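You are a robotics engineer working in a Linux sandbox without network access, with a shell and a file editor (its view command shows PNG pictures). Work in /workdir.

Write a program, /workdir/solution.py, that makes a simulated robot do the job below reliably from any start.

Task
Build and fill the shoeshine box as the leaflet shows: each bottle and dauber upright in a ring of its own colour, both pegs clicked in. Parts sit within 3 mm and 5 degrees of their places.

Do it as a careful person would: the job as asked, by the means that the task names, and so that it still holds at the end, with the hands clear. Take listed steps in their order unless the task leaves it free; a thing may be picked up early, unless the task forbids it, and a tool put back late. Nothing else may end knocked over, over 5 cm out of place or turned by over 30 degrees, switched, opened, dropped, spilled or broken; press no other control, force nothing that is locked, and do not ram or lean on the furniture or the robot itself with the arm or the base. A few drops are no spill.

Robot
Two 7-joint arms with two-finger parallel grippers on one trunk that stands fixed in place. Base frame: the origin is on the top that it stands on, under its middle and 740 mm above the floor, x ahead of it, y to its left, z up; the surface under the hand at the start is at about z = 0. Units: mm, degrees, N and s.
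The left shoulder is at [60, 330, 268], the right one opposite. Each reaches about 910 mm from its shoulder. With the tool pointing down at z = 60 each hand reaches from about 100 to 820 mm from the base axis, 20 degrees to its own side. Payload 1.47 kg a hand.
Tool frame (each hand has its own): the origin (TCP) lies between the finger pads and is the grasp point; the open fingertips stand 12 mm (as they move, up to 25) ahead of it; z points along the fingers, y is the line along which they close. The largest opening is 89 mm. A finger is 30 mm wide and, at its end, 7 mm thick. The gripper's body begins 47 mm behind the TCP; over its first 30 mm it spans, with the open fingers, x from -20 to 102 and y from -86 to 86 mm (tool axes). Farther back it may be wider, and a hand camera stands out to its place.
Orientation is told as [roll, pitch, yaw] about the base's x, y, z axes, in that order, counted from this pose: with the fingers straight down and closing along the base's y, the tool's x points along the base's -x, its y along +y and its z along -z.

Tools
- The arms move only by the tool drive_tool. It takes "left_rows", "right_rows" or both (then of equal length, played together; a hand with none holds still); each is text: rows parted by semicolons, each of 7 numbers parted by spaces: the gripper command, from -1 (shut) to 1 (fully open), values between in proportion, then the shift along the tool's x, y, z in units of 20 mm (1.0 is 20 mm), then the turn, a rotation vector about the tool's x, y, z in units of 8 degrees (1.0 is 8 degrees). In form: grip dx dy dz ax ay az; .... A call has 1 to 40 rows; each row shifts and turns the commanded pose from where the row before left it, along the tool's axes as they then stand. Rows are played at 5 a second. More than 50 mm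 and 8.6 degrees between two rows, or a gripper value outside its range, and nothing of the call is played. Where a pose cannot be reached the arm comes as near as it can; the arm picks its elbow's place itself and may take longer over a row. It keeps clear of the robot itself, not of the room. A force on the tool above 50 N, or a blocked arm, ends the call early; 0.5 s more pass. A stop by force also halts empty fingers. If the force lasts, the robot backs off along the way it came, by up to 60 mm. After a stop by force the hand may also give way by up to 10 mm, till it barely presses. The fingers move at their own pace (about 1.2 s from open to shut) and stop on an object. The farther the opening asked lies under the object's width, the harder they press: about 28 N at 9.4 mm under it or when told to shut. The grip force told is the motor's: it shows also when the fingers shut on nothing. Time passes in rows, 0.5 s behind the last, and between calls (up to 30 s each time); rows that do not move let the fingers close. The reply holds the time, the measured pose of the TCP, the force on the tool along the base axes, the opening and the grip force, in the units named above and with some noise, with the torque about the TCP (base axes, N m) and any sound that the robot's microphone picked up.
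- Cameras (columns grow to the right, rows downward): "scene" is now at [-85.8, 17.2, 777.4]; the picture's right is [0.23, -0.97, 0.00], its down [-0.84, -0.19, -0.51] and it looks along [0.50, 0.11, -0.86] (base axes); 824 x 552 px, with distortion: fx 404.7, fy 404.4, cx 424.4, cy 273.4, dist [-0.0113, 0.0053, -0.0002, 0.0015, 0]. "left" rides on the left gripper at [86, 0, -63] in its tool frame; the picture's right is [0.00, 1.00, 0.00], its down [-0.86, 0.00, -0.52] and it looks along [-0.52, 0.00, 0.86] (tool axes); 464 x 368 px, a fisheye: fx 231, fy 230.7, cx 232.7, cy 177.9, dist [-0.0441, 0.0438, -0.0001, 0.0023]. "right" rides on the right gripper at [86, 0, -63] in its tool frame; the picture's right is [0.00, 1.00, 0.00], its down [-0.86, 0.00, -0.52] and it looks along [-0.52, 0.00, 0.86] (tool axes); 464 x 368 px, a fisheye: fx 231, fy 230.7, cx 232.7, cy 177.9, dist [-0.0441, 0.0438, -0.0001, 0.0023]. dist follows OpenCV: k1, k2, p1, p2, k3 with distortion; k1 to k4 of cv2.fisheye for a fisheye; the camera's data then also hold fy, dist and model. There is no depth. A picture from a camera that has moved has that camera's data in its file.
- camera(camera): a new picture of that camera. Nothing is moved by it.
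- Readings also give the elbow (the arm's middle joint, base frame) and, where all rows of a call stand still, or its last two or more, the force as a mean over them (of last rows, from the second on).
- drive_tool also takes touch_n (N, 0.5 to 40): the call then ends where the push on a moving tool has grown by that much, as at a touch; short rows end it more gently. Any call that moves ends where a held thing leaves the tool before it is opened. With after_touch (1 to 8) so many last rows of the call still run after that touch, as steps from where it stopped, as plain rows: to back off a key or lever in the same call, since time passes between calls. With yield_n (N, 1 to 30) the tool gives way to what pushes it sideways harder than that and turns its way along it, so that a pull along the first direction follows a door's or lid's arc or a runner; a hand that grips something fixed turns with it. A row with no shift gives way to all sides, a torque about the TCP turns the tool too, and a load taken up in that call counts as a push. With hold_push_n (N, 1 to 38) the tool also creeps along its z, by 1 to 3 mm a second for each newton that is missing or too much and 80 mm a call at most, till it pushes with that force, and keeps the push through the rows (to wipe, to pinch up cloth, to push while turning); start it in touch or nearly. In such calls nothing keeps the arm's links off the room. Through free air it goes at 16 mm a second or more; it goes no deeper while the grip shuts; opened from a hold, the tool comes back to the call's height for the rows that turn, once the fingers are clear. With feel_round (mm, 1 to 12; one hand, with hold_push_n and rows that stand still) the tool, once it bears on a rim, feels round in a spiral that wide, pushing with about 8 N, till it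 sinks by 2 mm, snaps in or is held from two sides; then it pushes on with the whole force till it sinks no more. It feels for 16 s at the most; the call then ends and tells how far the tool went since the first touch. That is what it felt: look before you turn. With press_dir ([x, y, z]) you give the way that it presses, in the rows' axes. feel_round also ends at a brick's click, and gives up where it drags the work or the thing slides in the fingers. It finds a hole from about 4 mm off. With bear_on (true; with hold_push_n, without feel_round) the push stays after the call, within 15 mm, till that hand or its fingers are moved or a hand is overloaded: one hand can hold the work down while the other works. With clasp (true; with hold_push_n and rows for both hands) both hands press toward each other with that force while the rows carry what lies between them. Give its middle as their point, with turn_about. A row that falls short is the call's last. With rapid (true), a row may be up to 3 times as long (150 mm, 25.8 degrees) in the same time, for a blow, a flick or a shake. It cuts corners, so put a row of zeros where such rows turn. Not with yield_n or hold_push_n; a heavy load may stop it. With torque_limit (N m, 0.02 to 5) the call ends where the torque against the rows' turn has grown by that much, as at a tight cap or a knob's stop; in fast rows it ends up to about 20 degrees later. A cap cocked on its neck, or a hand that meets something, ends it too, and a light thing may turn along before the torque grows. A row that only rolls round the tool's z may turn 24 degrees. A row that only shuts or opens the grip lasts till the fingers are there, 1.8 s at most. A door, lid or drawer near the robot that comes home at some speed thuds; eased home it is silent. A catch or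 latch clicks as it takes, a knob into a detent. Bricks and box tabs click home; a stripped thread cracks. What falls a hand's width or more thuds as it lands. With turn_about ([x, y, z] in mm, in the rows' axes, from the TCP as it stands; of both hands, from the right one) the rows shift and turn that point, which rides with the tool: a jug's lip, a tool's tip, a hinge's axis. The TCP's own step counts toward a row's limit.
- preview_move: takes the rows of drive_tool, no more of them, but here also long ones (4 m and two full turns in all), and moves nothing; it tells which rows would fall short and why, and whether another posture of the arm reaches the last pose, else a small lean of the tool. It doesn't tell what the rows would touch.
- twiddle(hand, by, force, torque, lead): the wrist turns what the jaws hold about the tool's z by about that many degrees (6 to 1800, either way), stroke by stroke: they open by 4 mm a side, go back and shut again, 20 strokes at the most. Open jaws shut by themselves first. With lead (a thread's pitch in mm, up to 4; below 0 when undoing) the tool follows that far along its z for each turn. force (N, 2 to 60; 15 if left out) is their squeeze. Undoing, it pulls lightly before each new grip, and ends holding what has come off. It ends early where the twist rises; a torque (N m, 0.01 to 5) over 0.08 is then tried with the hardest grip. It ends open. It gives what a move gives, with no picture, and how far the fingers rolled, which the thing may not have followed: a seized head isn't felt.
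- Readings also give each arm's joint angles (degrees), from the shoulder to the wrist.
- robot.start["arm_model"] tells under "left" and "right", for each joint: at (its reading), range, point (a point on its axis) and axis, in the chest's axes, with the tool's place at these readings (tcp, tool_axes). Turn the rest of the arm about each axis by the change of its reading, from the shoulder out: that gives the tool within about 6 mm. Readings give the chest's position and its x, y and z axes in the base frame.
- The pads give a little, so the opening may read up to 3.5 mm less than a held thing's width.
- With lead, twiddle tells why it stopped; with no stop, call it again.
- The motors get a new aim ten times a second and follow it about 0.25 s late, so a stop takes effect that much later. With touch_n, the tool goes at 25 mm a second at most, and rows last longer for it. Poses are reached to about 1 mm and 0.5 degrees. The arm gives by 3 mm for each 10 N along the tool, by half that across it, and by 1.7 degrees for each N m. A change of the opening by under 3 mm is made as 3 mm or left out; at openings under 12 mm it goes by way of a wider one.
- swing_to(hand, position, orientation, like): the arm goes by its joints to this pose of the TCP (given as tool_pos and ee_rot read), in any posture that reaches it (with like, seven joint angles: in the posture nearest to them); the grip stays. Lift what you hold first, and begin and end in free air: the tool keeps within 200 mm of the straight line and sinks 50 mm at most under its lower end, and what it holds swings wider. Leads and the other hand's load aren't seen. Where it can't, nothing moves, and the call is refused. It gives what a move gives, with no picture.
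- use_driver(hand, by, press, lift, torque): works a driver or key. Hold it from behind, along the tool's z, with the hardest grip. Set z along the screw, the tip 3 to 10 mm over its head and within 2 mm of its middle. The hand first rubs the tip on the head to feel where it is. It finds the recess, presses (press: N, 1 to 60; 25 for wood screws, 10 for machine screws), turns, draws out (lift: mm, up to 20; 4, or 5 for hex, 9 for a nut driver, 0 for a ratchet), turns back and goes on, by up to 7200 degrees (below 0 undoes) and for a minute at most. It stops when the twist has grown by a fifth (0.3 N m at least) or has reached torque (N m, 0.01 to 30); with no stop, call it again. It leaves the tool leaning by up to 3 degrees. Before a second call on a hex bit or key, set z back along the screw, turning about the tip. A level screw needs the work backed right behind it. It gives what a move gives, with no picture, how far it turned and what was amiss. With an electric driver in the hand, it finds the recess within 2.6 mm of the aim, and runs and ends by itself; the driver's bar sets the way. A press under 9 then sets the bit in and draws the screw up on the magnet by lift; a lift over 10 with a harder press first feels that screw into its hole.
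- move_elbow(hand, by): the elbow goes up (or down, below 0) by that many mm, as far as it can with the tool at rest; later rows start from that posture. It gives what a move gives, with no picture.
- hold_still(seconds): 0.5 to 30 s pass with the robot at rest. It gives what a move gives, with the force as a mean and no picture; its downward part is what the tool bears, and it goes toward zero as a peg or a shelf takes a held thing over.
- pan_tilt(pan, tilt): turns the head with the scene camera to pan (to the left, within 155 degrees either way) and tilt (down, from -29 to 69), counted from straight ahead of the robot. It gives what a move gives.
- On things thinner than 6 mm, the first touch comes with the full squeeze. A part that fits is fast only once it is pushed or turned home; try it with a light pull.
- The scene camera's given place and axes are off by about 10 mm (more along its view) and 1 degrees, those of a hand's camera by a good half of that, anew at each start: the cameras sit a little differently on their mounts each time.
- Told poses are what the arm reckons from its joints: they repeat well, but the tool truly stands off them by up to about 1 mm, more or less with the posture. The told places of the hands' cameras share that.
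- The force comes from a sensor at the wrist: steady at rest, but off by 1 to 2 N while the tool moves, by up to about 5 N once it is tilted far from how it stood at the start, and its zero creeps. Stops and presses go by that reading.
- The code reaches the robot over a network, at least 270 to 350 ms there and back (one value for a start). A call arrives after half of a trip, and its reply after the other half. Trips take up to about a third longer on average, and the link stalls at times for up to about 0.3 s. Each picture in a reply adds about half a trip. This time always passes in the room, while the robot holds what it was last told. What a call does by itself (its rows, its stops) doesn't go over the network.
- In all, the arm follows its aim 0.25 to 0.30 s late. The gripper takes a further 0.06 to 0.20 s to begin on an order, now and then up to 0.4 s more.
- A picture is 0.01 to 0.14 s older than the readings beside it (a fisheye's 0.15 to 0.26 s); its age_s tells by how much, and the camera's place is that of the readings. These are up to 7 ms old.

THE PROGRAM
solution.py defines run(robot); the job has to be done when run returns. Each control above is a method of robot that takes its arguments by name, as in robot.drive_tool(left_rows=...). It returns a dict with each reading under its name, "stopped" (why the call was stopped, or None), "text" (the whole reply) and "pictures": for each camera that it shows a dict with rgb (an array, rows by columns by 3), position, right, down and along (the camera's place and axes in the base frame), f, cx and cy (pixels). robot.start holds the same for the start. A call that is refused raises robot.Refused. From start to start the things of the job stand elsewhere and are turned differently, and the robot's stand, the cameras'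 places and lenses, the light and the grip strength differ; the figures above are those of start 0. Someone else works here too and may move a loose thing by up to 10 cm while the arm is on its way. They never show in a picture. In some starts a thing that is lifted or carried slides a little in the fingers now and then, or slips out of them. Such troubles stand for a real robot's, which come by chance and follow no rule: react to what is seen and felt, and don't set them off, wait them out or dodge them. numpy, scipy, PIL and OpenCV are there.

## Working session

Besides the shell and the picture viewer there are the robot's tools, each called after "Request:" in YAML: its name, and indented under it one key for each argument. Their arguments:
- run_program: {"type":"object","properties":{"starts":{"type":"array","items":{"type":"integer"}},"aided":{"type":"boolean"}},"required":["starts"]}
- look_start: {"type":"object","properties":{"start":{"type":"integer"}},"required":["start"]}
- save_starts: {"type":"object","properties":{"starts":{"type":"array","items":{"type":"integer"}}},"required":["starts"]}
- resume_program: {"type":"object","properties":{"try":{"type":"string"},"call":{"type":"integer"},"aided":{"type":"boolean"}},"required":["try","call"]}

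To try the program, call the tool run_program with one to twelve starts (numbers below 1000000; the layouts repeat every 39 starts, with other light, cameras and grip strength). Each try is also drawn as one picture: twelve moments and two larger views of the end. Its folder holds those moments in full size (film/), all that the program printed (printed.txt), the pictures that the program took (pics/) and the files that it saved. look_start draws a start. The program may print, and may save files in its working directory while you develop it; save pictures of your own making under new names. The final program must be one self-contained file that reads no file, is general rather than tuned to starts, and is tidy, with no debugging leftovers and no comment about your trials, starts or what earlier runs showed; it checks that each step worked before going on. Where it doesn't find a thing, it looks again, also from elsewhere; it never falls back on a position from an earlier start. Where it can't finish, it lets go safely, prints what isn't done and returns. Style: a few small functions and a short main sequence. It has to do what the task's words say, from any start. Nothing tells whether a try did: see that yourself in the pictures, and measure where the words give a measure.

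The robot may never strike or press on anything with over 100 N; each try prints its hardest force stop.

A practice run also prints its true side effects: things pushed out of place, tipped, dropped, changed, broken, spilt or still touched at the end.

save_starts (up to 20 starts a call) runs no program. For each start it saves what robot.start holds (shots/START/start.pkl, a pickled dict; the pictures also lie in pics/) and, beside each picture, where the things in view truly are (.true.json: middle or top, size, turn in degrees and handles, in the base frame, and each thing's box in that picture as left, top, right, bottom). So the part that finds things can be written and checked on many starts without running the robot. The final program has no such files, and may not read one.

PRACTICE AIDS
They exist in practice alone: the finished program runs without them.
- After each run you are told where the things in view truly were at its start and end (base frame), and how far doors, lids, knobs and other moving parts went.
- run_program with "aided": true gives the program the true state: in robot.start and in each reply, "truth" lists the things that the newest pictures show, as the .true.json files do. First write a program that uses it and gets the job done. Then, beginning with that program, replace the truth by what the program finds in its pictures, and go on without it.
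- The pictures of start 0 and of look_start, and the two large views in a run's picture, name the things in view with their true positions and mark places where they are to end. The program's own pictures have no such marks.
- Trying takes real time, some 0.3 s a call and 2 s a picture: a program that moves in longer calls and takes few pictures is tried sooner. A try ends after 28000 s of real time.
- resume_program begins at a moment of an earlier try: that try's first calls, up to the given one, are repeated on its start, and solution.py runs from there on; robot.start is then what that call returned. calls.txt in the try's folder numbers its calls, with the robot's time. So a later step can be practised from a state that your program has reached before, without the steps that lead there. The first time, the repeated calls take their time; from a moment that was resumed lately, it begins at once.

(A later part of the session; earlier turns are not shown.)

Request:
run_program:
  starts: [317,324,325,326,327,328,329,330,331,332,333,334]
  aided: true

```text
start 317: the program ran to its end; ended at 859 s after 439 calls; force stops 0; side effects: none; picture: runs/045_start317/film.png
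truly, at the start (base frame, mm): shoeshine frame middle [311.0, -129.0, 75.0], turned -84.0 degrees; side board middle [240.0, -440.0, 31.0], turned -90.0 degrees; side board middle [290.0, -440.0, 31.0], turned -90.0 degrees; cream bottle middle [254.0, 129.0, 44.0], turned -110.0 degrees; cream dauber middle [198.0, 73.0, 43.0], turned 87.0 degrees; cream bottle middle [118.0, -119.0, 44.0], turned 53.0 degrees; cream dauber middle [217.0, 398.0, 43.0], turned 129.0 degrees; cream bottle middle [174.0, -18.0, 44.0], turned -79.0 degrees; cream dauber middle [291.0, 233.0, 43.0], turned -119.0 degrees; cream bottle middle [141.0, 249.0, 44.0], turned -12.0 degrees; cream dauber middle [102.0, 82.0, 43.0], turned -167.0 degrees; hole plate middle [487.0, 210.0, 16.0], turned 10.0 degrees; top bar middle [344.0, -482.0, 19.0], turned -94.0 degrees; footrest middle [530.0, -438.0, 14.0], turned 180.0 degrees; lock peg middle [529.0, -161.0, 21.0], turned -145.0 degrees; lock peg middle [527.0, -249.0, 21.0], turned -129.0 degrees
truly, at the end (base frame, mm): shoeshine frame middle [310.0, -130.0, 75.0], turned -84.0 degrees; side board middle [377.0, -123.0, 38.0], turned 96.0 degrees; side board middle [243.0, -138.0, 38.0], turned 96.0 degrees; cream bottle middle [328.0, -42.0, 57.0], turned -148.0 degrees; cream dauber middle [266.0, -47.0, 56.0], turned 78.0 degrees; cream bottle middle [334.0, -99.0, 57.0], turned 15.0 degrees; cream dauber middle [271.0, -106.0, 56.0], turned -134.0 degrees; cream bottle middle [340.0, -157.0, 57.0], turned -103.0 degrees; cream dauber middle [278.0, -164.0, 56.0], turned -68.0 degrees; cream bottle middle [346.0, -214.0, 57.0], turned 99.0 degrees; cream dauber middle [283.0, -222.0, 56.0], turned -175.0 degrees; hole plate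 middle [309.0, -131.0, 54.0], turned -84.0 degrees; top bar middle [310.0, -131.0, 146.0], turned 96.0 degrees; footrest middle [309.0, -131.0, 164.0], turned -84.0 degrees; lock peg middle [324.0, -263.0, 143.0], turned -168.0 degrees; lock peg middle [295.0, 3.0, 143.0], turned -109.0 degrees
the box is built and filled

start 324: the program ran to its end; ended at 832 s after 431 calls; force stops 0; side effects: none; picture: runs/045_start324/film.png
truly, at the start (base frame, mm): shoeshine frame middle [365.0, 28.0, 75.0], turned 99.0 degrees; side board middle [190.0, -340.0, 31.0], turned -90.0 degrees; side board middle [240.0, -340.0, 31.0], turned -90.0 degrees; cream bottle middle [217.0, 350.0, 44.0], turned -113.0 degrees; cream dauber middle [163.0, 19.0, 43.0], turned -105.0 degrees; cream bottle middle [165.0, 343.0, 44.0], turned 70.0 degrees; cream dauber middle [256.0, 253.0, 43.0], turned 36.0 degrees; cream bottle middle [197.0, 443.0, 44.0], turned -40.0 degrees; cream dauber middle [69.0, 167.0, 43.0], turned 113.0 degrees; cream bottle middle [80.0, 76.0, 44.0], turned 9.0 degrees; cream dauber middle [318.0, 446.0, 43.0], turned 95.0 degrees; hole plate middle [458.0, 316.0, 16.0], turned -157.0 degrees; top bar middle [300.0, -418.0, 19.0], turned -93.0 degrees; footrest middle [476.0, -295.0, 14.0], turned 180.0 degrees; lock peg middle [427.0, -381.0, 21.0], turned 83.0 degrees; lock peg middle [627.0, -339.0, 21.0], turned 114.0 degrees
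truly, at the end (base frame, mm): shoeshine frame middle [364.0, 29.0, 75.0], turned 99.0 degrees; side board middle [431.0, 39.0, 38.0], turned -81.0 degrees; side board middle [297.0, 18.0, 38.0], turned -81.0 degrees; cream bottle middle [377.0, 119.0, 57.0], turned 109.0 degrees; cream dauber middle [316.0, 110.0, 56.0], turned -110.0 degrees; cream bottle middle [388.0, 62.0, 57.0], turned 79.0 degrees; cream dauber middle [326.0, 52.0, 56.0], turned 45.0 degrees; cream bottle middle [397.0, 4.0, 57.0], turned 120.0 degrees; cream dauber middle [335.0, -5.0, 56.0], turned -178.0 degrees; cream bottle middle [405.0, -54.0, 57.0], turned -177.0 degrees; cream dauber middle [344.0, -61.0, 56.0], turned -1.0 degrees; hole plate middle [365.0, 29.0, 54.0], turned -81.0 degrees; top bar middle [364.0, 28.0, 146.0], turned 99.0 degrees; footrest middle [363.0, 28.0, 164.0], turned -81.0 degrees; lock peg middle [385.0, -103.0, 143.0], turned 138.0 degrees; lock peg middle [343.0, 161.0, 143.0], turned 168.0 degrees
the box is built and filled

start 325: the program ran to its end; ended at 824 s after 428 calls; force stops 1, the hardest at 50 N; side effects: none; picture: runs/045_start325/film.png
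truly, at the start (base frame, mm): shoeshine frame middle [258.0, -15.0, 75.0], turned 67.0 degrees; side board middle [240.0, -340.0, 31.0], turned -90.0 degrees; side board middle [290.0, -340.0, 31.0], turned -90.0 degrees; cream bottle middle [433.0, 58.0, 44.0], turned 111.0 degrees; cream dauber middle [81.0, 468.0, 43.0], turned -9.0 degrees; cream bottle middle [280.0, 224.0, 44.0], turned -84.0 degrees; cream dauber middle [200.0, 256.0, 43.0], turned 130.0 degrees; cream bottle middle [450.0, 382.0, 44.0], turned 49.0 degrees; cream dauber middle [233.0, 478.0, 43.0], turned 78.0 degrees; cream bottle middle [63.0, 219.0, 44.0], turned 68.0 degrees; cream dauber middle [321.0, 409.0, 43.0], turned -21.0 degrees; hole plate middle [461.0, 278.0, 16.0], turned -178.0 degrees; top bar middle [352.0, -404.0, 19.0], turned 88.0 degrees; footrest middle [465.0, -252.0, 14.0], turned -84.0 degrees; lock peg middle [121.0, -228.0, 21.0], turned 154.0 degrees; lock peg middle [551.0, -311.0, 21.0], turned -74.0 degrees
truly, at the end (base frame, mm): shoeshine frame middle [257.0, -14.0, 75.0], turned 66.0 degrees; side board middle [320.0, -41.0, 38.0], turned -114.0 degrees; side board middle [195.0, 13.0, 38.0], turned 66.0 degrees; cream bottle middle [316.0, 54.0, 57.0], turned 27.0 degrees; cream dauber middle [260.0, 80.0, 56.0], turned 177.0 degrees; cream bottle middle [293.0, 0.0, 57.0], turned -79.0 degrees; cream dauber middle [235.0, 26.0, 56.0], turned 2.0 degrees; cream bottle middle [269.0, -52.0, 57.0], turned -35.0 degrees; cream dauber middle [212.0, -28.0, 56.0], turned 24.0 degrees; cream bottle middle [246.0, -105.0, 57.0], turned -151.0 degrees; cream dauber middle [189.0, -81.0, 56.0], turned 30.0 degrees; hole plate middle [256.0, -14.0,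 54.0], turned -114.0 degrees; top bar middle [258.0, -14.0, 146.0], turned -114.0 degrees; footrest middle [257.0, -14.0, 164.0], turned -114.0 degrees; lock peg middle [311.0, 109.0, 143.0], turned 55.0 degrees; lock peg middle [203.0, -137.0, 143.0], turned -24.0 degrees
the box is built and filled

start 326: the program ran to its end; ended at 869 s after 441 calls; force stops 0; side effects: none; picture: runs/045_start326/film.png
truly, at the start (base frame, mm): shoeshine frame middle [290.0, 115.0, 75.0], turned -88.0 degrees; side board middle [190.0, -190.0, 31.0], turned -90.0 degrees; side board middle [240.0, -190.0, 31.0], turned -90.0 degrees; cream bottle middle [251.0, 432.0, 44.0], turned -79.0 degrees; cream dauber middle [106.0, 215.0, 43.0], turned -128.0 degrees; cream bottle middle [132.0, 38.0, 44.0], turned -121.0 degrees; cream dauber middle [253.0, 532.0, 43.0], turned 64.0 degrees; cream dauber middle [201.0, 517.0, 43.0], turned -77.0 degrees; cream bottle middle [425.0, 34.0, 44.0], turned 172.0 degrees; cream dauber middle [124.0, 477.0, 43.0], turned 150.0 degrees; hole plate middle [390.0, 436.0, 16.0], turned -94.0 degrees; top bar middle [319.0, -196.0, 19.0], turned -91.0 degrees; footrest middle [469.0, -175.0, 14.0], turned -17.0 degrees; lock peg middle [269.0, -170.0, 21.0], turned -79.0 degrees; lock peg middle [417.0, -444.0, 21.0], turned -73.0 degrees; leaflet middle [617.0, 132.0, 133.0], turned -91.0 degrees
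truly, at the end (base frame, mm): shoeshine frame middle [290.0, 116.0, 75.0], turned -88.0 degrees; side board middle [223.0, 113.0, 38.0], turned 92.0 degrees; side board middle [358.0, 118.0, 38.0], turned -88.0 degrees; cream bottle middle [313.0, 203.0, 57.0], turned 178.0 degrees; cream dauber middle [251.0, 202.0, 56.0], turned -126.0 degrees; cream bottle middle [317.0, 145.0, 57.0], turned -43.0 degrees; cream dauber middle [253.0, 143.0, 56.0], turned 6.0 degrees; cream bottle middle [317.0, 86.0, 57.0], turned -143.0 degrees; cream dauber middle [256.0, 85.0, 56.0], turned -120.0 degrees; cream bottle middle [320.0, 29.0, 57.0], turned -141.0 degrees; cream dauber middle [257.0, 27.0, 56.0], turned 167.0 degrees; hole plate middle [290.0, 115.0, 54.0], turned -88.0 degrees; top bar middle [290.0, 116.0, 146.0], turned -88.0 degrees; footrest middle [289.0, 115.0, 164.0], turned -88.0 degrees; lock peg middle [286.0, 249.0, 143.0], turned 43.0 degrees; lock peg middle [295.0, -18.0, 143.0], turned -11.0 degrees
the box is built and filled

start 327: the program ran to its end; ended at 807 s after 429 calls; force stops 0; side effects: none; picture: runs/045_start327/film.png
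truly, at the start (base frame, mm): shoeshine frame middle [328.0, -215.0, 75.0], turned -89.0 degrees; side board middle [240.0, -540.0, 31.0], turned -90.0 degrees; side board middle [290.0, -540.0, 31.0], turned -90.0 degrees; cream bottle middle [290.0, 142.0, 44.0], turned 17.0 degrees; cream dauber middle [488.0, -99.0, 43.0], turned 14.0 degrees; cream bottle middle [80.0, 86.0, 44.0], turned 53.0 degrees; cream dauber middle [63.0, 184.0, 43.0], turned -79.0 degrees; cream bottle middle [412.0, 221.0, 44.0], turned -6.0 degrees; cream dauber middle [166.0, -226.0, 43.0], turned 33.0 degrees; cream bottle middle [264.0, 21.0, 44.0], turned 130.0 degrees; cream dauber middle [164.0, -128.0, 43.0], turned -60.0 degrees; hole plate middle [485.0, 121.0, 16.0], turned 176.0 degrees; top bar middle [352.0, -561.0, 19.0], turned -90.0 degrees; footrest middle [638.0, -590.0, 14.0], turned -52.0 degrees; lock peg middle [485.0, -543.0, 21.0], turned 79.0 degrees; lock peg middle [491.0, -609.0, 21.0], turned -91.0 degrees
truly, at the end (base frame, mm): shoeshine frame middle [328.0, -214.0, 75.0], turned -89.0 degrees; side board middle [260.0, -215.0, 38.0], turned 91.0 degrees; side board middle [396.0, -213.0, 38.0], turned 91.0 degrees; cream bottle middle [354.0, -126.0, 57.0], turned -26.0 degrees; cream dauber middle [292.0, -127.0, 56.0], turned -104.0 degrees; cream bottle middle [355.0, -184.0, 57.0], turned 38.0 degrees; cream dauber middle [293.0, -187.0, 56.0], turned 42.0 degrees; cream bottle middle [357.0, -243.0, 57.0], turned 42.0 degrees; cream dauber middle [295.0, -244.0, 56.0], turned 19.0 degrees; cream bottle middle [358.0, -301.0, 57.0], turned 161.0 degrees; cream dauber middle [297.0, -302.0, 56.0], turned -14.0 degrees; hole plate middle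 [329.0, -214.0, 54.0], turned -89.0 degrees; top bar middle [328.0, -215.0, 146.0], turned 91.0 degrees; footrest middle [327.0, -215.0, 164.0], turned -88.0 degrees; lock peg middle [325.0, -80.0, 143.0], turned 153.0 degrees; lock peg middle [331.0, -348.0, 143.0], turned 1.0 degrees
the box is built and filled

start 328: the program ran to its end; ended at 1028 s after 517 calls; force stops 0; side effects: shine rest is still touched; picture: runs/045_start328/film.png
truly, at the start (base frame, mm): shoeshine frame middle [229.0, 73.0, 75.0], turned -95.0 degrees; side board middle [240.0, -290.0, 31.0], turned -90.0 degrees; side board middle [290.0, -290.0, 31.0], turned -90.0 degrees; cream bottle middle [245.0, 561.0, 44.0], turned 162.0 degrees; cream dauber middle [108.0, 409.0, 43.0], turned 65.0 degrees; cream bottle middle [365.0, 86.0, 44.0], turned -87.0 degrees; cream dauber middle [231.0, 315.0, 43.0], turned -173.0 degrees; cream bottle middle [247.0, 431.0, 44.0], turned 71.0 degrees; cream dauber middle [497.0, 20.0, 43.0], turned 137.0 degrees; cream bottle middle [169.0, 290.0, 44.0], turned -9.0 degrees; cream dauber middle [458.0, 142.0, 43.0], turned 118.0 degrees; hole plate middle [430.0, 339.0, 16.0], turned -77.0 degrees; top bar middle [367.0, -322.0, 19.0], turned -97.0 degrees; footrest middle [465.0, -152.0, 14.0], turned 88.0 degrees; lock peg middle [593.0, -250.0, 21.0], turned -114.0 degrees; lock peg middle [512.0, -302.0, 21.0], turned -144.0 degrees
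truly, at the end (base frame, mm): shoeshine frame middle [229.0, 74.0, 75.0], turned -94.0 degrees; side board middle [296.0, 69.0, 38.0], turned 86.0 degrees; side board middle [161.0, 80.0, 38.0], turned -94.0 degrees; cream bottle middle [262.0, 158.0, 57.0], turned 23.0 degrees; cream dauber middle [200.0, 164.0, 56.0], turned -105.0 degrees; cream bottle middle [257.0, 101.0, 57.0], turned -152.0 degrees; cream dauber middle [195.0, 106.0, 56.0], turned -58.0 degrees; cream bottle middle [253.0, 43.0, 57.0], turned -6.0 degrees; cream dauber middle [191.0, 48.0, 56.0], turned -3.0 degrees; cream bottle middle [248.0, -14.0, 57.0], turned 77.0 degrees; cream dauber middle [187.0, -10.0, 56.0], turned 159.0 degrees; hole plate middle [228.0, 75.0, 54.0], turned -94.0 degrees; top bar middle [228.0, 75.0, 146.0], turned -94.0 degrees; footrest middle [274.0, 78.0, 225.0], turned -97.0 degrees; lock peg middle [239.0, 208.0, 143.0], turned -89.0 degrees; lock peg middle [219.0, -59.0, 143.0], turned -88.0 degrees
peg: it is not seen where it was
rest: out of reach
rest: there is no room to set it down
rest: there is no room to set it down
rest: there is no room to set it down
rest: there is no room to set it down
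rest: there is no room to set it down
rest: there is no room to set it down
the hands are not parked: there is no room to set it down
not done: rest

start 329: the program ran to its end; ended at 1340 s after 659 calls; force stops 0; side effects: none; picture: runs/045_start329/film.png
truly, at the start (base frame, mm): shoeshine frame middle [265.0, -174.0, 75.0], turned 123.0 degrees; side board middle [240.0, -540.0, 31.0], turned -90.0 degrees; side board middle [290.0, -540.0, 31.0], turned -90.0 degrees; cream bottle middle [98.0, 195.0, 44.0], turned 121.0 degrees; cream dauber middle [255.0, 110.0, 43.0], turned 4.0 degrees; cream bottle middle [494.0, -209.0, 44.0], turned -33.0 degrees; cream dauber middle [310.0, 127.0, 43.0], turned -66.0 degrees; cream bottle middle [380.0, 120.0, 44.0], turned 153.0 degrees; cream dauber middle [458.0, -141.0, 43.0], turned 34.0 degrees; cream bottle middle [279.0, 241.0, 44.0], turned 0.0 degrees; cream dauber middle [197.0, 60.0, 43.0], turned 5.0 degrees; hole plate middle [548.0, 75.0, 16.0], turned 1.0 degrees; top bar middle [335.0, -576.0, 19.0], turned 88.0 degrees; footrest middle [458.0, -495.0, 14.0], turned -90.0 degrees; lock peg middle [187.0, -563.0, 21.0], turned 101.0 degrees; lock peg middle [457.0, -269.0, 21.0], turned 12.0 degrees
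truly, at the end (base frame, mm): shoeshine frame middle [265.0, -180.0, 75.0], turned 123.0 degrees; side board middle [321.0, -142.0, 38.0], turned 123.0 degrees; side board middle [208.0, -216.0, 38.0], turned -57.0 degrees; cream bottle middle [290.0, -266.0, 57.0], turned -101.0 degrees; cream dauber middle [342.0, -233.0, 56.0], turned 52.0 degrees; cream bottle middle [259.0, -218.0, 57.0], turned -15.0 degrees; cream dauber middle [310.0, -184.0, 56.0], turned -2.0 degrees; cream bottle middle [228.0, -169.0, 57.0], turned 126.0 degrees; cream dauber middle [278.0, -136.0, 56.0], turned 52.0 degrees; cream bottle middle [194.0, -121.0, 57.0], turned -12.0 degrees; cream dauber middle [247.0, -86.0, 56.0], turned -7.0 degrees; hole plate middle [265.0, -179.0, 54.0], turned 123.0 degrees; top bar middle [264.0, -179.0, 146.0], turned -57.0 degrees; footrest middle [265.0, -179.0, 164.0], turned 123.0 degrees; lock peg middle [191.0, -67.0, 143.0], turned -105.0 degrees; lock peg middle [338.0, -292.0, 143.0], turned 6.0 degrees
board: out of reach
board: it does not go in
board: it touched down early
board: out of reach
board: out of reach
the box is built and filled

start 330: the program ran to its end; ended at 875 s after 443 calls; force stops 0; side effects: none; picture: runs/045_start330/film.png
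truly, at the start (base frame, mm): shoeshine frame middle [325.0, 180.0, 75.0], turned -90.0 degrees; side board middle [240.0, -140.0, 31.0], turned -90.0 degrees; side board middle [290.0, -140.0, 31.0], turned -90.0 degrees; cream bottle middle [67.0, 539.0, 44.0], turned -148.0 degrees; cream dauber middle [203.0, 310.0, 43.0], turned -116.0 degrees; cream bottle middle [147.0, 130.0, 44.0], turned -162.0 degrees; cream dauber middle [308.0, 430.0, 43.0], turned 123.0 degrees; cream bottle middle [234.0, 689.0, 44.0], turned -108.0 degrees; cream dauber middle [425.0, 693.0, 43.0], turned -58.0 degrees; cream bottle middle [228.0, 364.0, 44.0], turned 11.0 degrees; cream dauber middle [244.0, 414.0, 43.0], turned -94.0 degrees; hole plate middle [414.0, 486.0, 16.0], turned -96.0 degrees; top bar middle [363.0, -159.0, 19.0], turned -91.0 degrees; footrest middle [451.0, -124.0, 14.0], turned -94.0 degrees; lock peg middle [570.0, -88.0, 21.0], turned 69.0 degrees; lock peg middle [471.0, -349.0, 21.0], turned 180.0 degrees
truly, at the end (base frame, mm): shoeshine frame middle [324.0, 180.0, 75.0], turned -90.0 degrees; side board middle [392.0, 181.0, 38.0], turned -90.0 degrees; side board middle [256.0, 180.0, 38.0], turned -90.0 degrees; cream bottle middle [351.0, 268.0, 57.0], turned 32.0 degrees; cream dauber middle [288.0, 267.0, 56.0], turned -146.0 degrees; cream bottle middle [351.0, 210.0, 57.0], turned -101.0 degrees; cream dauber middle [288.0, 211.0, 56.0], turned 93.0 degrees; cream bottle middle [352.0, 152.0, 57.0], turned 162.0 degrees; cream dauber middle [289.0, 152.0, 56.0], turned -88.0 degrees; cream bottle middle [351.0, 95.0, 57.0], turned 42.0 degrees; cream dauber middle [289.0, 95.0, 56.0], turned -33.0 degrees; hole plate middle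 [324.0, 181.0, 54.0], turned -90.0 degrees; top bar middle [324.0, 181.0, 146.0], turned -90.0 degrees; footrest middle [322.0, 180.0, 164.0], turned -90.0 degrees; lock peg middle [323.0, 314.0, 143.0], turned 65.0 degrees; lock peg middle [325.0, 46.0, 143.0], turned -119.0 degrees
the box is built and filled

start 331: the program ran to its end; ended at 1540 s after 752 calls; force stops 0; side effects: none; picture: runs/045_start331/film.png
truly, at the start (base frame, mm): shoeshine frame middle [353.0, -261.0, 75.0], turned -13.0 degrees; side board middle [240.0, -540.0, 31.0], turned -90.0 degrees; side board middle [290.0, -540.0, 31.0], turned -90.0 degrees; cream bottle middle [200.0, 294.0, 44.0], turned 32.0 degrees; cream dauber middle [234.0, -59.0, 43.0], turned -159.0 degrees; cream bottle middle [206.0, 214.0, 44.0], turned -151.0 degrees; cream dauber middle [61.0, -63.0, 43.0], turned -163.0 degrees; cream bottle middle [166.0, 106.0, 44.0], turned -174.0 degrees; cream dauber middle [106.0, -135.0, 43.0], turned 48.0 degrees; cream bottle middle [321.0, 174.0, 44.0], turned 68.0 degrees; cream dauber middle [436.0, 254.0, 43.0], turned -62.0 degrees; hole plate middle [410.0, 28.0, 16.0], turned -26.0 degrees; top bar middle [354.0, -601.0, 19.0], turned -91.0 degrees; footrest middle [449.0, -528.0, 14.0], turned -86.0 degrees; lock peg middle [572.0, -633.0, 21.0], turned -127.0 degrees; lock peg middle [624.0, -519.0, 21.0], turned -27.0 degrees
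truly, at the end (base frame, mm): shoeshine frame middle [353.0, -262.0, 75.0], turned -13.0 degrees; side board middle [338.0, -328.0, 38.0], turned -13.0 degrees; side board middle [370.0, -196.0, 38.0], turned -13.0 degrees; cream bottle middle [274.0, -216.0, 57.0], turned 124.0 degrees; cream dauber middle [259.0, -277.0, 56.0], turned 128.0 degrees; cream bottle middle [331.0, -230.0, 57.0], turned -164.0 degrees; cream bottle middle [387.0, -243.0, 57.0], turned 82.0 degrees; cream dauber middle [374.0, -303.0, 56.0], turned 64.0 degrees; cream bottle middle [443.0, -256.0, 57.0], turned 160.0 degrees; cream dauber middle [429.0, -316.0, 56.0], turned -151.0 degrees; hole plate middle [353.0, -262.0, 54.0], turned -13.0 degrees; top bar middle [353.0, -262.0, 146.0], turned -13.0 degrees; footrest middle [353.0, -263.0, 164.0], turned -13.0 degrees; lock peg middle [484.0, -292.0, 143.0], turned -97.0 degrees; lock peg middle [223.0, -231.0, 143.0], turned 18.0 degrees; wipe packet middle [230.0, 890.0, 9.0], turned -98.0 degrees
bar: stopped in row 6 (right hand): the held thing left the tool; the commanded pose is now the measured one
bar: stopped in row 4 (right hand): the held thing left the tool; the commanded pose is now the measured one
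bar: stopped in row 3 (right hand): the held thing left the tool; the commanded pose is now the measured one
rest: the box is not seen
the box is built and filled

start 332: the program ran to its end; ended at 934 s after 475 calls; force stops 0; side effects: none; picture: runs/045_start332/film.png
truly, at the start (base frame, mm): shoeshine frame middle [396.0, -194.0, 75.0], turned 180.0 degrees; side board middle [240.0, -440.0, 31.0], turned -90.0 degrees; side board middle [290.0, -440.0, 31.0], turned -90.0 degrees; cream bottle middle [382.0, 366.0, 44.0], turned -26.0 degrees; cream dauber middle [191.0, -115.0, 43.0], turned 43.0 degrees; cream bottle middle [245.0, 78.0, 44.0], turned -126.0 degrees; cream dauber middle [228.0, -20.0, 43.0], turned 103.0 degrees; cream bottle middle [361.0, 226.0, 44.0], turned -44.0 degrees; cream dauber middle [90.0, 138.0, 43.0], turned 78.0 degrees; cream bottle middle [118.0, -74.0, 44.0], turned 48.0 degrees; cream dauber middle [257.0, -67.0, 43.0], turned -7.0 degrees; hole plate middle [453.0, 47.0, 16.0], turned -77.0 degrees; top bar middle [347.0, -487.0, 19.0], turned -91.0 degrees; footrest middle [454.0, -400.0, 14.0], turned -90.0 degrees; lock peg middle [452.0, -652.0, 21.0], turned 140.0 degrees; lock peg middle [526.0, -320.0, 21.0], turned -37.0 degrees
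truly, at the end (base frame, mm): shoeshine frame middle [397.0, -194.0, 75.0], turned 179.0 degrees; side board middle [398.0, -126.0, 38.0], turned -1.0 degrees; side board middle [396.0, -262.0, 38.0], turned -1.0 degrees; cream bottle middle [310.0, -167.0, 57.0], turned -27.0 degrees; cream bottle middle [367.0, -167.0, 57.0], turned -127.0 degrees; cream dauber middle [366.0, -230.0, 56.0], turned 118.0 degrees; cream bottle middle [426.0, -169.0, 57.0], turned -16.0 degrees; cream dauber middle [424.0, -229.0, 56.0], turned 2.0 degrees; cream bottle middle [484.0, -169.0, 57.0], turned 138.0 degrees; cream dauber middle [482.0, -231.0, 56.0], turned -83.0 degrees; hole plate middle [396.0, -195.0, 54.0], turned -1.0 degrees; top bar middle [397.0, -195.0, 146.0], turned -1.0 degrees; footrest middle [397.0, -196.0, 164.0], turned -1.0 degrees; lock peg middle [263.0, -192.0, 143.0], turned -145.0 degrees; lock peg middle [531.0, -196.0, 143.0], turned -65.0 degrees
the box is built and filled

start 333: the program ran to its end; ended at 1054 s after 539 calls; force stops 0; side effects: none; picture: runs/045_start333/film.png
truly, at the start (base frame, mm): shoeshine frame middle [263.0, -34.0, 75.0], turned -79.0 degrees; side board middle [190.0, -340.0, 31.0], turned -90.0 degrees; side board middle [240.0, -340.0, 31.0], turned -90.0 degrees; cream bottle middle [181.0, 195.0, 44.0], turned 177.0 degrees; cream dauber middle [185.0, 251.0, 43.0], turned 117.0 degrees; cream bottle middle [288.0, 215.0, 44.0], turned -24.0 degrees; cream dauber middle [118.0, 225.0, 43.0], turned 143.0 degrees; cream bottle middle [211.0, 484.0, 44.0], turned 159.0 degrees; cream dauber middle [107.0, -147.0, 43.0], turned 39.0 degrees; cream bottle middle [89.0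, 39.0, 44.0], turned -111.0 degrees; cream dauber middle [271.0, 155.0, 43.0], turned 25.0 degrees; hole plate middle [463.0, 334.0, 16.0], turned -96.0 degrees; top bar middle [316.0, -394.0, 19.0], turned -83.0 degrees; footrest middle [432.0, -279.0, 14.0], turned -93.0 degrees; lock peg middle [526.0, -387.0, 21.0], turned 110.0 degrees; lock peg middle [612.0, -321.0, 21.0], turned -162.0 degrees
truly, at the end (base frame, mm): shoeshine frame middle [264.0, -35.0, 75.0], turned -79.0 degrees; side board middle [330.0, -22.0, 38.0], turned -79.0 degrees; side board middle [197.0, -48.0, 38.0], turned -79.0 degrees; cream bottle middle [273.0, 55.0, 57.0], turned 114.0 degrees; cream dauber middle [212.0, 44.0, 56.0], turned 83.0 degrees; cream bottle middle [284.0, -2.0, 57.0], turned -88.0 degrees; cream dauber middle [223.0, -14.0, 56.0], turned -176.0 degrees; cream bottle middle [296.0, -58.0, 57.0], turned 66.0 degrees; cream dauber middle [234.0, -71.0, 56.0], turned -3.0 degrees; cream bottle middle [308.0, -116.0, 57.0], turned -40.0 degrees; cream dauber middle [245.0, -127.0, 56.0], turned 7.0 degrees; hole plate middle [263.0, -35.0, 54.0], turned -79.0 degrees; top bar middle [264.0, -34.0, 146.0], turned 101.0 degrees; footrest middle [263.0, -35.0, 164.0], turned -79.0 degrees; lock peg middle [237.0, 97.0, 143.0], turned 172.0 degrees; lock peg middle [290.0, -166.0, 143.0], turned -123.0 degrees
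rest: stopped in row 7 (right hand): the held thing left the tool; the commanded pose is now the measured one
rest: it has slipped out
the box is built and filled

start 334: the program ran to its end; ended at 856 s after 455 calls; force stops 0; side effects: none; picture: runs/045_start334/film.png
truly, at the start (base frame, mm): shoeshine frame middle [385.0, -215.0, 75.0], turned -46.0 degrees; side board middle [240.0, -540.0, 31.0], turned -90.0 degrees; side board middle [290.0, -540.0, 31.0], turned -90.0 degrees; cream bottle middle [297.0, 45.0, 44.0], turned -14.0 degrees; cream dauber middle [367.0, 145.0, 43.0], turned -47.0 degrees; cream bottle middle [114.0, -12.0, 44.0], turned 47.0 degrees; cream dauber middle [47.0, 218.0, 43.0], turned 29.0 degrees; cream bottle middle [105.0, 147.0, 44.0], turned -130.0 degrees; cream dauber middle [180.0, -118.0, 43.0], turned 178.0 degrees; cream bottle middle [171.0, 90.0, 44.0], turned 119.0 degrees; cream dauber middle [103.0, -182.0, 43.0], turned 59.0 degrees; hole plate middle [519.0, 126.0, 16.0], turned -89.0 degrees; top bar middle [594.0, -692.0, 19.0], turned -123.0 degrees; footrest middle [431.0, -499.0, 14.0], turned 89.0 degrees; lock peg middle [321.0, -509.0, 21.0], turned -136.0 degrees; lock peg middle [364.0, -684.0, 21.0], turned 168.0 degrees
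truly, at the end (base frame, mm): shoeshine frame middle [386.0, -215.0, 75.0], turned -46.0 degrees; side board middle [337.0, -262.0, 38.0], turned -46.0 degrees; side board middle [435.0, -169.0, 38.0], turned -46.0 degrees; cream bottle middle [346.0, -136.0, 57.0], turned -15.0 degrees; cream dauber middle [300.0, -178.0, 56.0], turned -70.0 degrees; cream bottle middle [386.0, -177.0, 57.0], turned 35.0 degrees; cream dauber middle [342.0, -220.0, 56.0], turned -168.0 degrees; cream bottle middle [426.0, -218.0, 57.0], turned 18.0 degrees; cream dauber middle [383.0, -261.0, 56.0], turned 176.0 degrees; cream bottle middle [468.0, -260.0, 57.0], turned 148.0 degrees; cream dauber middle [423.0, -303.0, 56.0], turned 104.0 degrees; hole plate middle [387.0, -216.0, 54.0], turned -46.0 degrees; top bar middle [387.0, -215.0, 146.0], turned 134.0 degrees; footrest middle [386.0, -216.0, 164.0], turned -45.0 degrees; lock peg middle [480.0, -311.0, 143.0], turned -105.0 degrees; lock peg middle [293.0, -119.0, 143.0], turned -104.0 degrees
the box is built and filled
```

```bash
cd /workdir; cp dev/solution_043.py solution.py; tail -n 62 runs/045_start328/log.txt | cut -c1-220
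```

```text
   513 fit1 rest [1.4 -2.7 -0.7 0.1 2.1 1.4] q0.19 err[-1.2 5.1 0.4] -1.3
   513 fit1 rest [0.3 -0.4 -0.4 -0.7 -1.1 0.1] q0.39 err[1.8 8.6 2.2] 0.1
   513 fit1 rest [0.4 -0.0 0.1 0.1 1.3 0.2] q0.43 err[0.9 -7.4 0.9] 0.1
   513 fit1 rest [-1.3 -0.9 -1.6 -0.7 -1.5 -0.0] q0.32 err[1.9 15.0 3.5] 0.3
   513 fit1 rest [0.9 1.6 4.0 0.0 1.1 -0.3] q0.33 err[2.1 -15.1 -2.9] 0.5
   513 fit1 rest [0.1 0.6 -0.7 -0.1 -1.7 0.5] q0.22 err[2.1 0.3 -8.2] -0.4
   513 fit1 rest [-0.3 -2.1 -9.5 -0.1 2.8 -0.8] q0.24 err[0.6 9.6 18.5] 1.1
   513 fit1 rest [0.2 0.7 -9.2 -0.4 -5.4 1.0] q0.38 err[1.6 -4.6 -3.1] -1.0
   513 fit1 rest [0.3 1.1 1.7 0.2 -0.3 0.3] q0.14 err[3.2 6.6 11.4] -0.2
   513 fit1 rest [0.3 -0.1 0.0 0.8 -1.0 -0.2] q0.78 err[1.9 3.4 -13.8] 0.5
   513 fit1 rest [-0.1 1.7 -0.6 0.1 -0.4 -0.4] q0.12 err[4.2 10.2 15.0] 0.8
   513 fit1 bar [0.2 0.4 0.1 -0.0 -0.0 0.2] q0.70 err[-0.2 -0.2 -0.2] 0.2
   513 fit1 bar [0.1 0.4 0.1 -0.0 -0.0 0.2] q0.71 err[-0.2 -0.2 -0.2] 0.2
   513 fit1 bar [-3.1 0.5 0.2 -0.0 -0.0 0.2] q0.58 err[0.7 10.6 -0.2] 0.2
   513 fit1 bar [0.4 0.4 0.1 -0.0 -0.0 0.2] q0.56 err[-1.3 -13.9 -0.1] 0.2
   514 r {'touch_n': 5} [300.8 98.2 193.8] F [-0.4 -1.0 -1.4] M [0.11, -0.07, 0.04] w 57.4  
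   515 fit1 rest [0.0 0.0 -0.3 1.2 -0.2 -0.0] q0.68 err[1.0 -8.3 -11.9] tilt1/47
   515 fit1 rest [-0.2 0.8 -0.6 0.1 0.1 -0.5] q0.11 err[1.8 -9.2 -14.4] tilt8/47
   515 fit1 rest [0.0 0.6 3.9 -0.2 2.2 0.4] q0.14 err[1.3 -8.4 -14.3] tilt6/47
   515 fit1 rest [0.2 -3.2 -4.4 0.9 -3.7 1.1] q0.07 err[-2.8 -9.5 -12.2] tilt13/47
   515 fit1 rest [0.5 -1.0 -0.4 -0.2 0.2 -0.8] q0.19 err[0.2 -5.9 -7.0] tilt16/47
   515 fit1 rest [0.4 -3.5 -4.9 1.0 -0.8 3.5] q0.06 err[-3.9 -9.6 -15.4] tilt24/47
   515 fit1 rest [0.3 -0.0 -7.1 0.1 -3.9 0.3] q0.25 err[1.1 -1.0 2.5] tilt28/47
   515 fit1 rest [0.3 0.6 1.4 0.1 0.1 0.7] q0.21 err[1.4 -8.0 -21.7] tilt0/47
   515 fit1 rest [-0.2 -1.1 4.7 -1.1 2.1 -0.8] q0.10 err[0.3 -8.4 -28.4] tilt10/47
   515 fit1 rest [-0.1 0.6 -5.3 0.0 -2.1 0.6] q0.24 err[1.4 -6.6 -11.8] tilt10/47
   515 fit1 rest [-0.1 0.4 0.2 -0.1 -0.1 0.3] q0.08 err[1.3 -8.9 -25.9] tilt16/47
   515 fit1 rest [-0.6 -0.2 2.5 0.1 -0.1 0.4] q0.23 err[0.7 -7.7 -17.4] tilt16/47
   515 fit1 rest [-0.3 0.7 5.1 -0.2 -1.2 0.7] q0.05 err[1.8 -6.7 -32.7] tilt23/47
   515 fit1 rest [0.3 0.3 1.6 -0.3 0.4 0.3] q0.25 err[1.4 -5.4 -14.6] tilt23/47
   515 fit1 rest [0.0 0.1 -0.1 1.2 -0.3 -0.0] q0.55 err[1.7 -0.4 -12.0] tilt1/47
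   515 fit1 rest [0.1 0.1 -0.1 1.5 -0.5 0.1] q0.82 err[0.3 -16.2 -11.9] tilt1/47
   515 fit1 rest [-0.0 0.1 -0.1 1.4 -0.5 -0.1] q0.61 err[2.4 7.6 -12.0] tilt1/47
   515 fit1 rest [0.1 0.0 -0.5 1.3 0.0 -0.1] q0.77 err[-0.4 -24.2 -11.8] tilt1/47
   515 fit1 rest [0.1 -2.4 -7.8 0.3 0.1 1.3] q0.00 err[-2.2 -11.5 -16.4] tilt32/47
   515 fit1 rest [0.6 0.1 1.2 -0.6 0.3 -0.6] q0.35 err[1.4 -3.5 -4.2] tilt31/47
   515 fit1 rest [-0.2 -0.6 -2.4 0.0 0.4 -0.2] q0.01 err[0.6 -8.3 -23.9] tilt41/47
   515 fit1 rest [-1.2 -1.3 -5.4 0.8 -3.3 -1.3] q0.53 err[0.7 2.4 4.6] tilt43/47
   515 fit1 rest [-0.1 -0.1 -0.9 0.0 -0.5 0.3] q0.01 err[1.0 -6.1 -27.1] tilt48/47
   515 fit1 rest [-0.5 0.4 0.6 -0.7 1.1 0.2] q0.68 err[1.6 -0.0 0.2] tilt47/47
   515 fit2 bar [-0.2 0.1 -0.3 0.0 -0.0 -0.0] q0.67 err[-0.1 -0.4 0.1] 0.2
   515 fit2 bar [-0.2 0.1 -0.3 0.0 -0.0 0.0] q0.67 err[-0.1 -0.4 0.1] 0.2
   515 fit2 bar [-1.2 0.1 -0.3 0.0 0.0 -0.0] q0.58 err[1.0 12.5 0.1] 0.3
   515 fit2 bar [-0.2 0.1 -0.3 0.0 0.0 -0.0] q0.55 err[-1.3 -14.4 0.1] 0.2
   516 r {'touch_n': 5} [280.2 99.5 192.7] F [-0.6 -1.0 -1.3] M [0.12, -0.08, 0.05] w 57.4  stopped in row 7 (right hand): the force on the tool changed by as much as was asked; the commanded pose now lies on the row's l
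516 insert False [-0.1 45.5 22.9 -0.6 -0.3 -0.2]
517 put FAILED out of reach
517 set_down right rest
517 set_down FAILED there is no room to set it down
517 set_down right rest
517 set_down FAILED there is no room to set it down
517 set_down right rest
517 set_down FAILED there is no room to set it down
517 set_down right rest
517 set_down FAILED there is no room to set it down
517 set_down right rest
517 set_down FAILED there is no room to set it down
517 set_down right rest
517 set_down FAILED there is no room to set it down
517 set_down right rest
517 set_down FAILED there is no room to set it down
END 517 real 1715 {'swing_to': array([ 96.        , 295.66554308]), 'preview_move': array([46.        , 26.12341142]), 'drive_tool': array([ 285.        , 1012.70302558]), 'camera': array([ 90.        , 248.79248524])}
```

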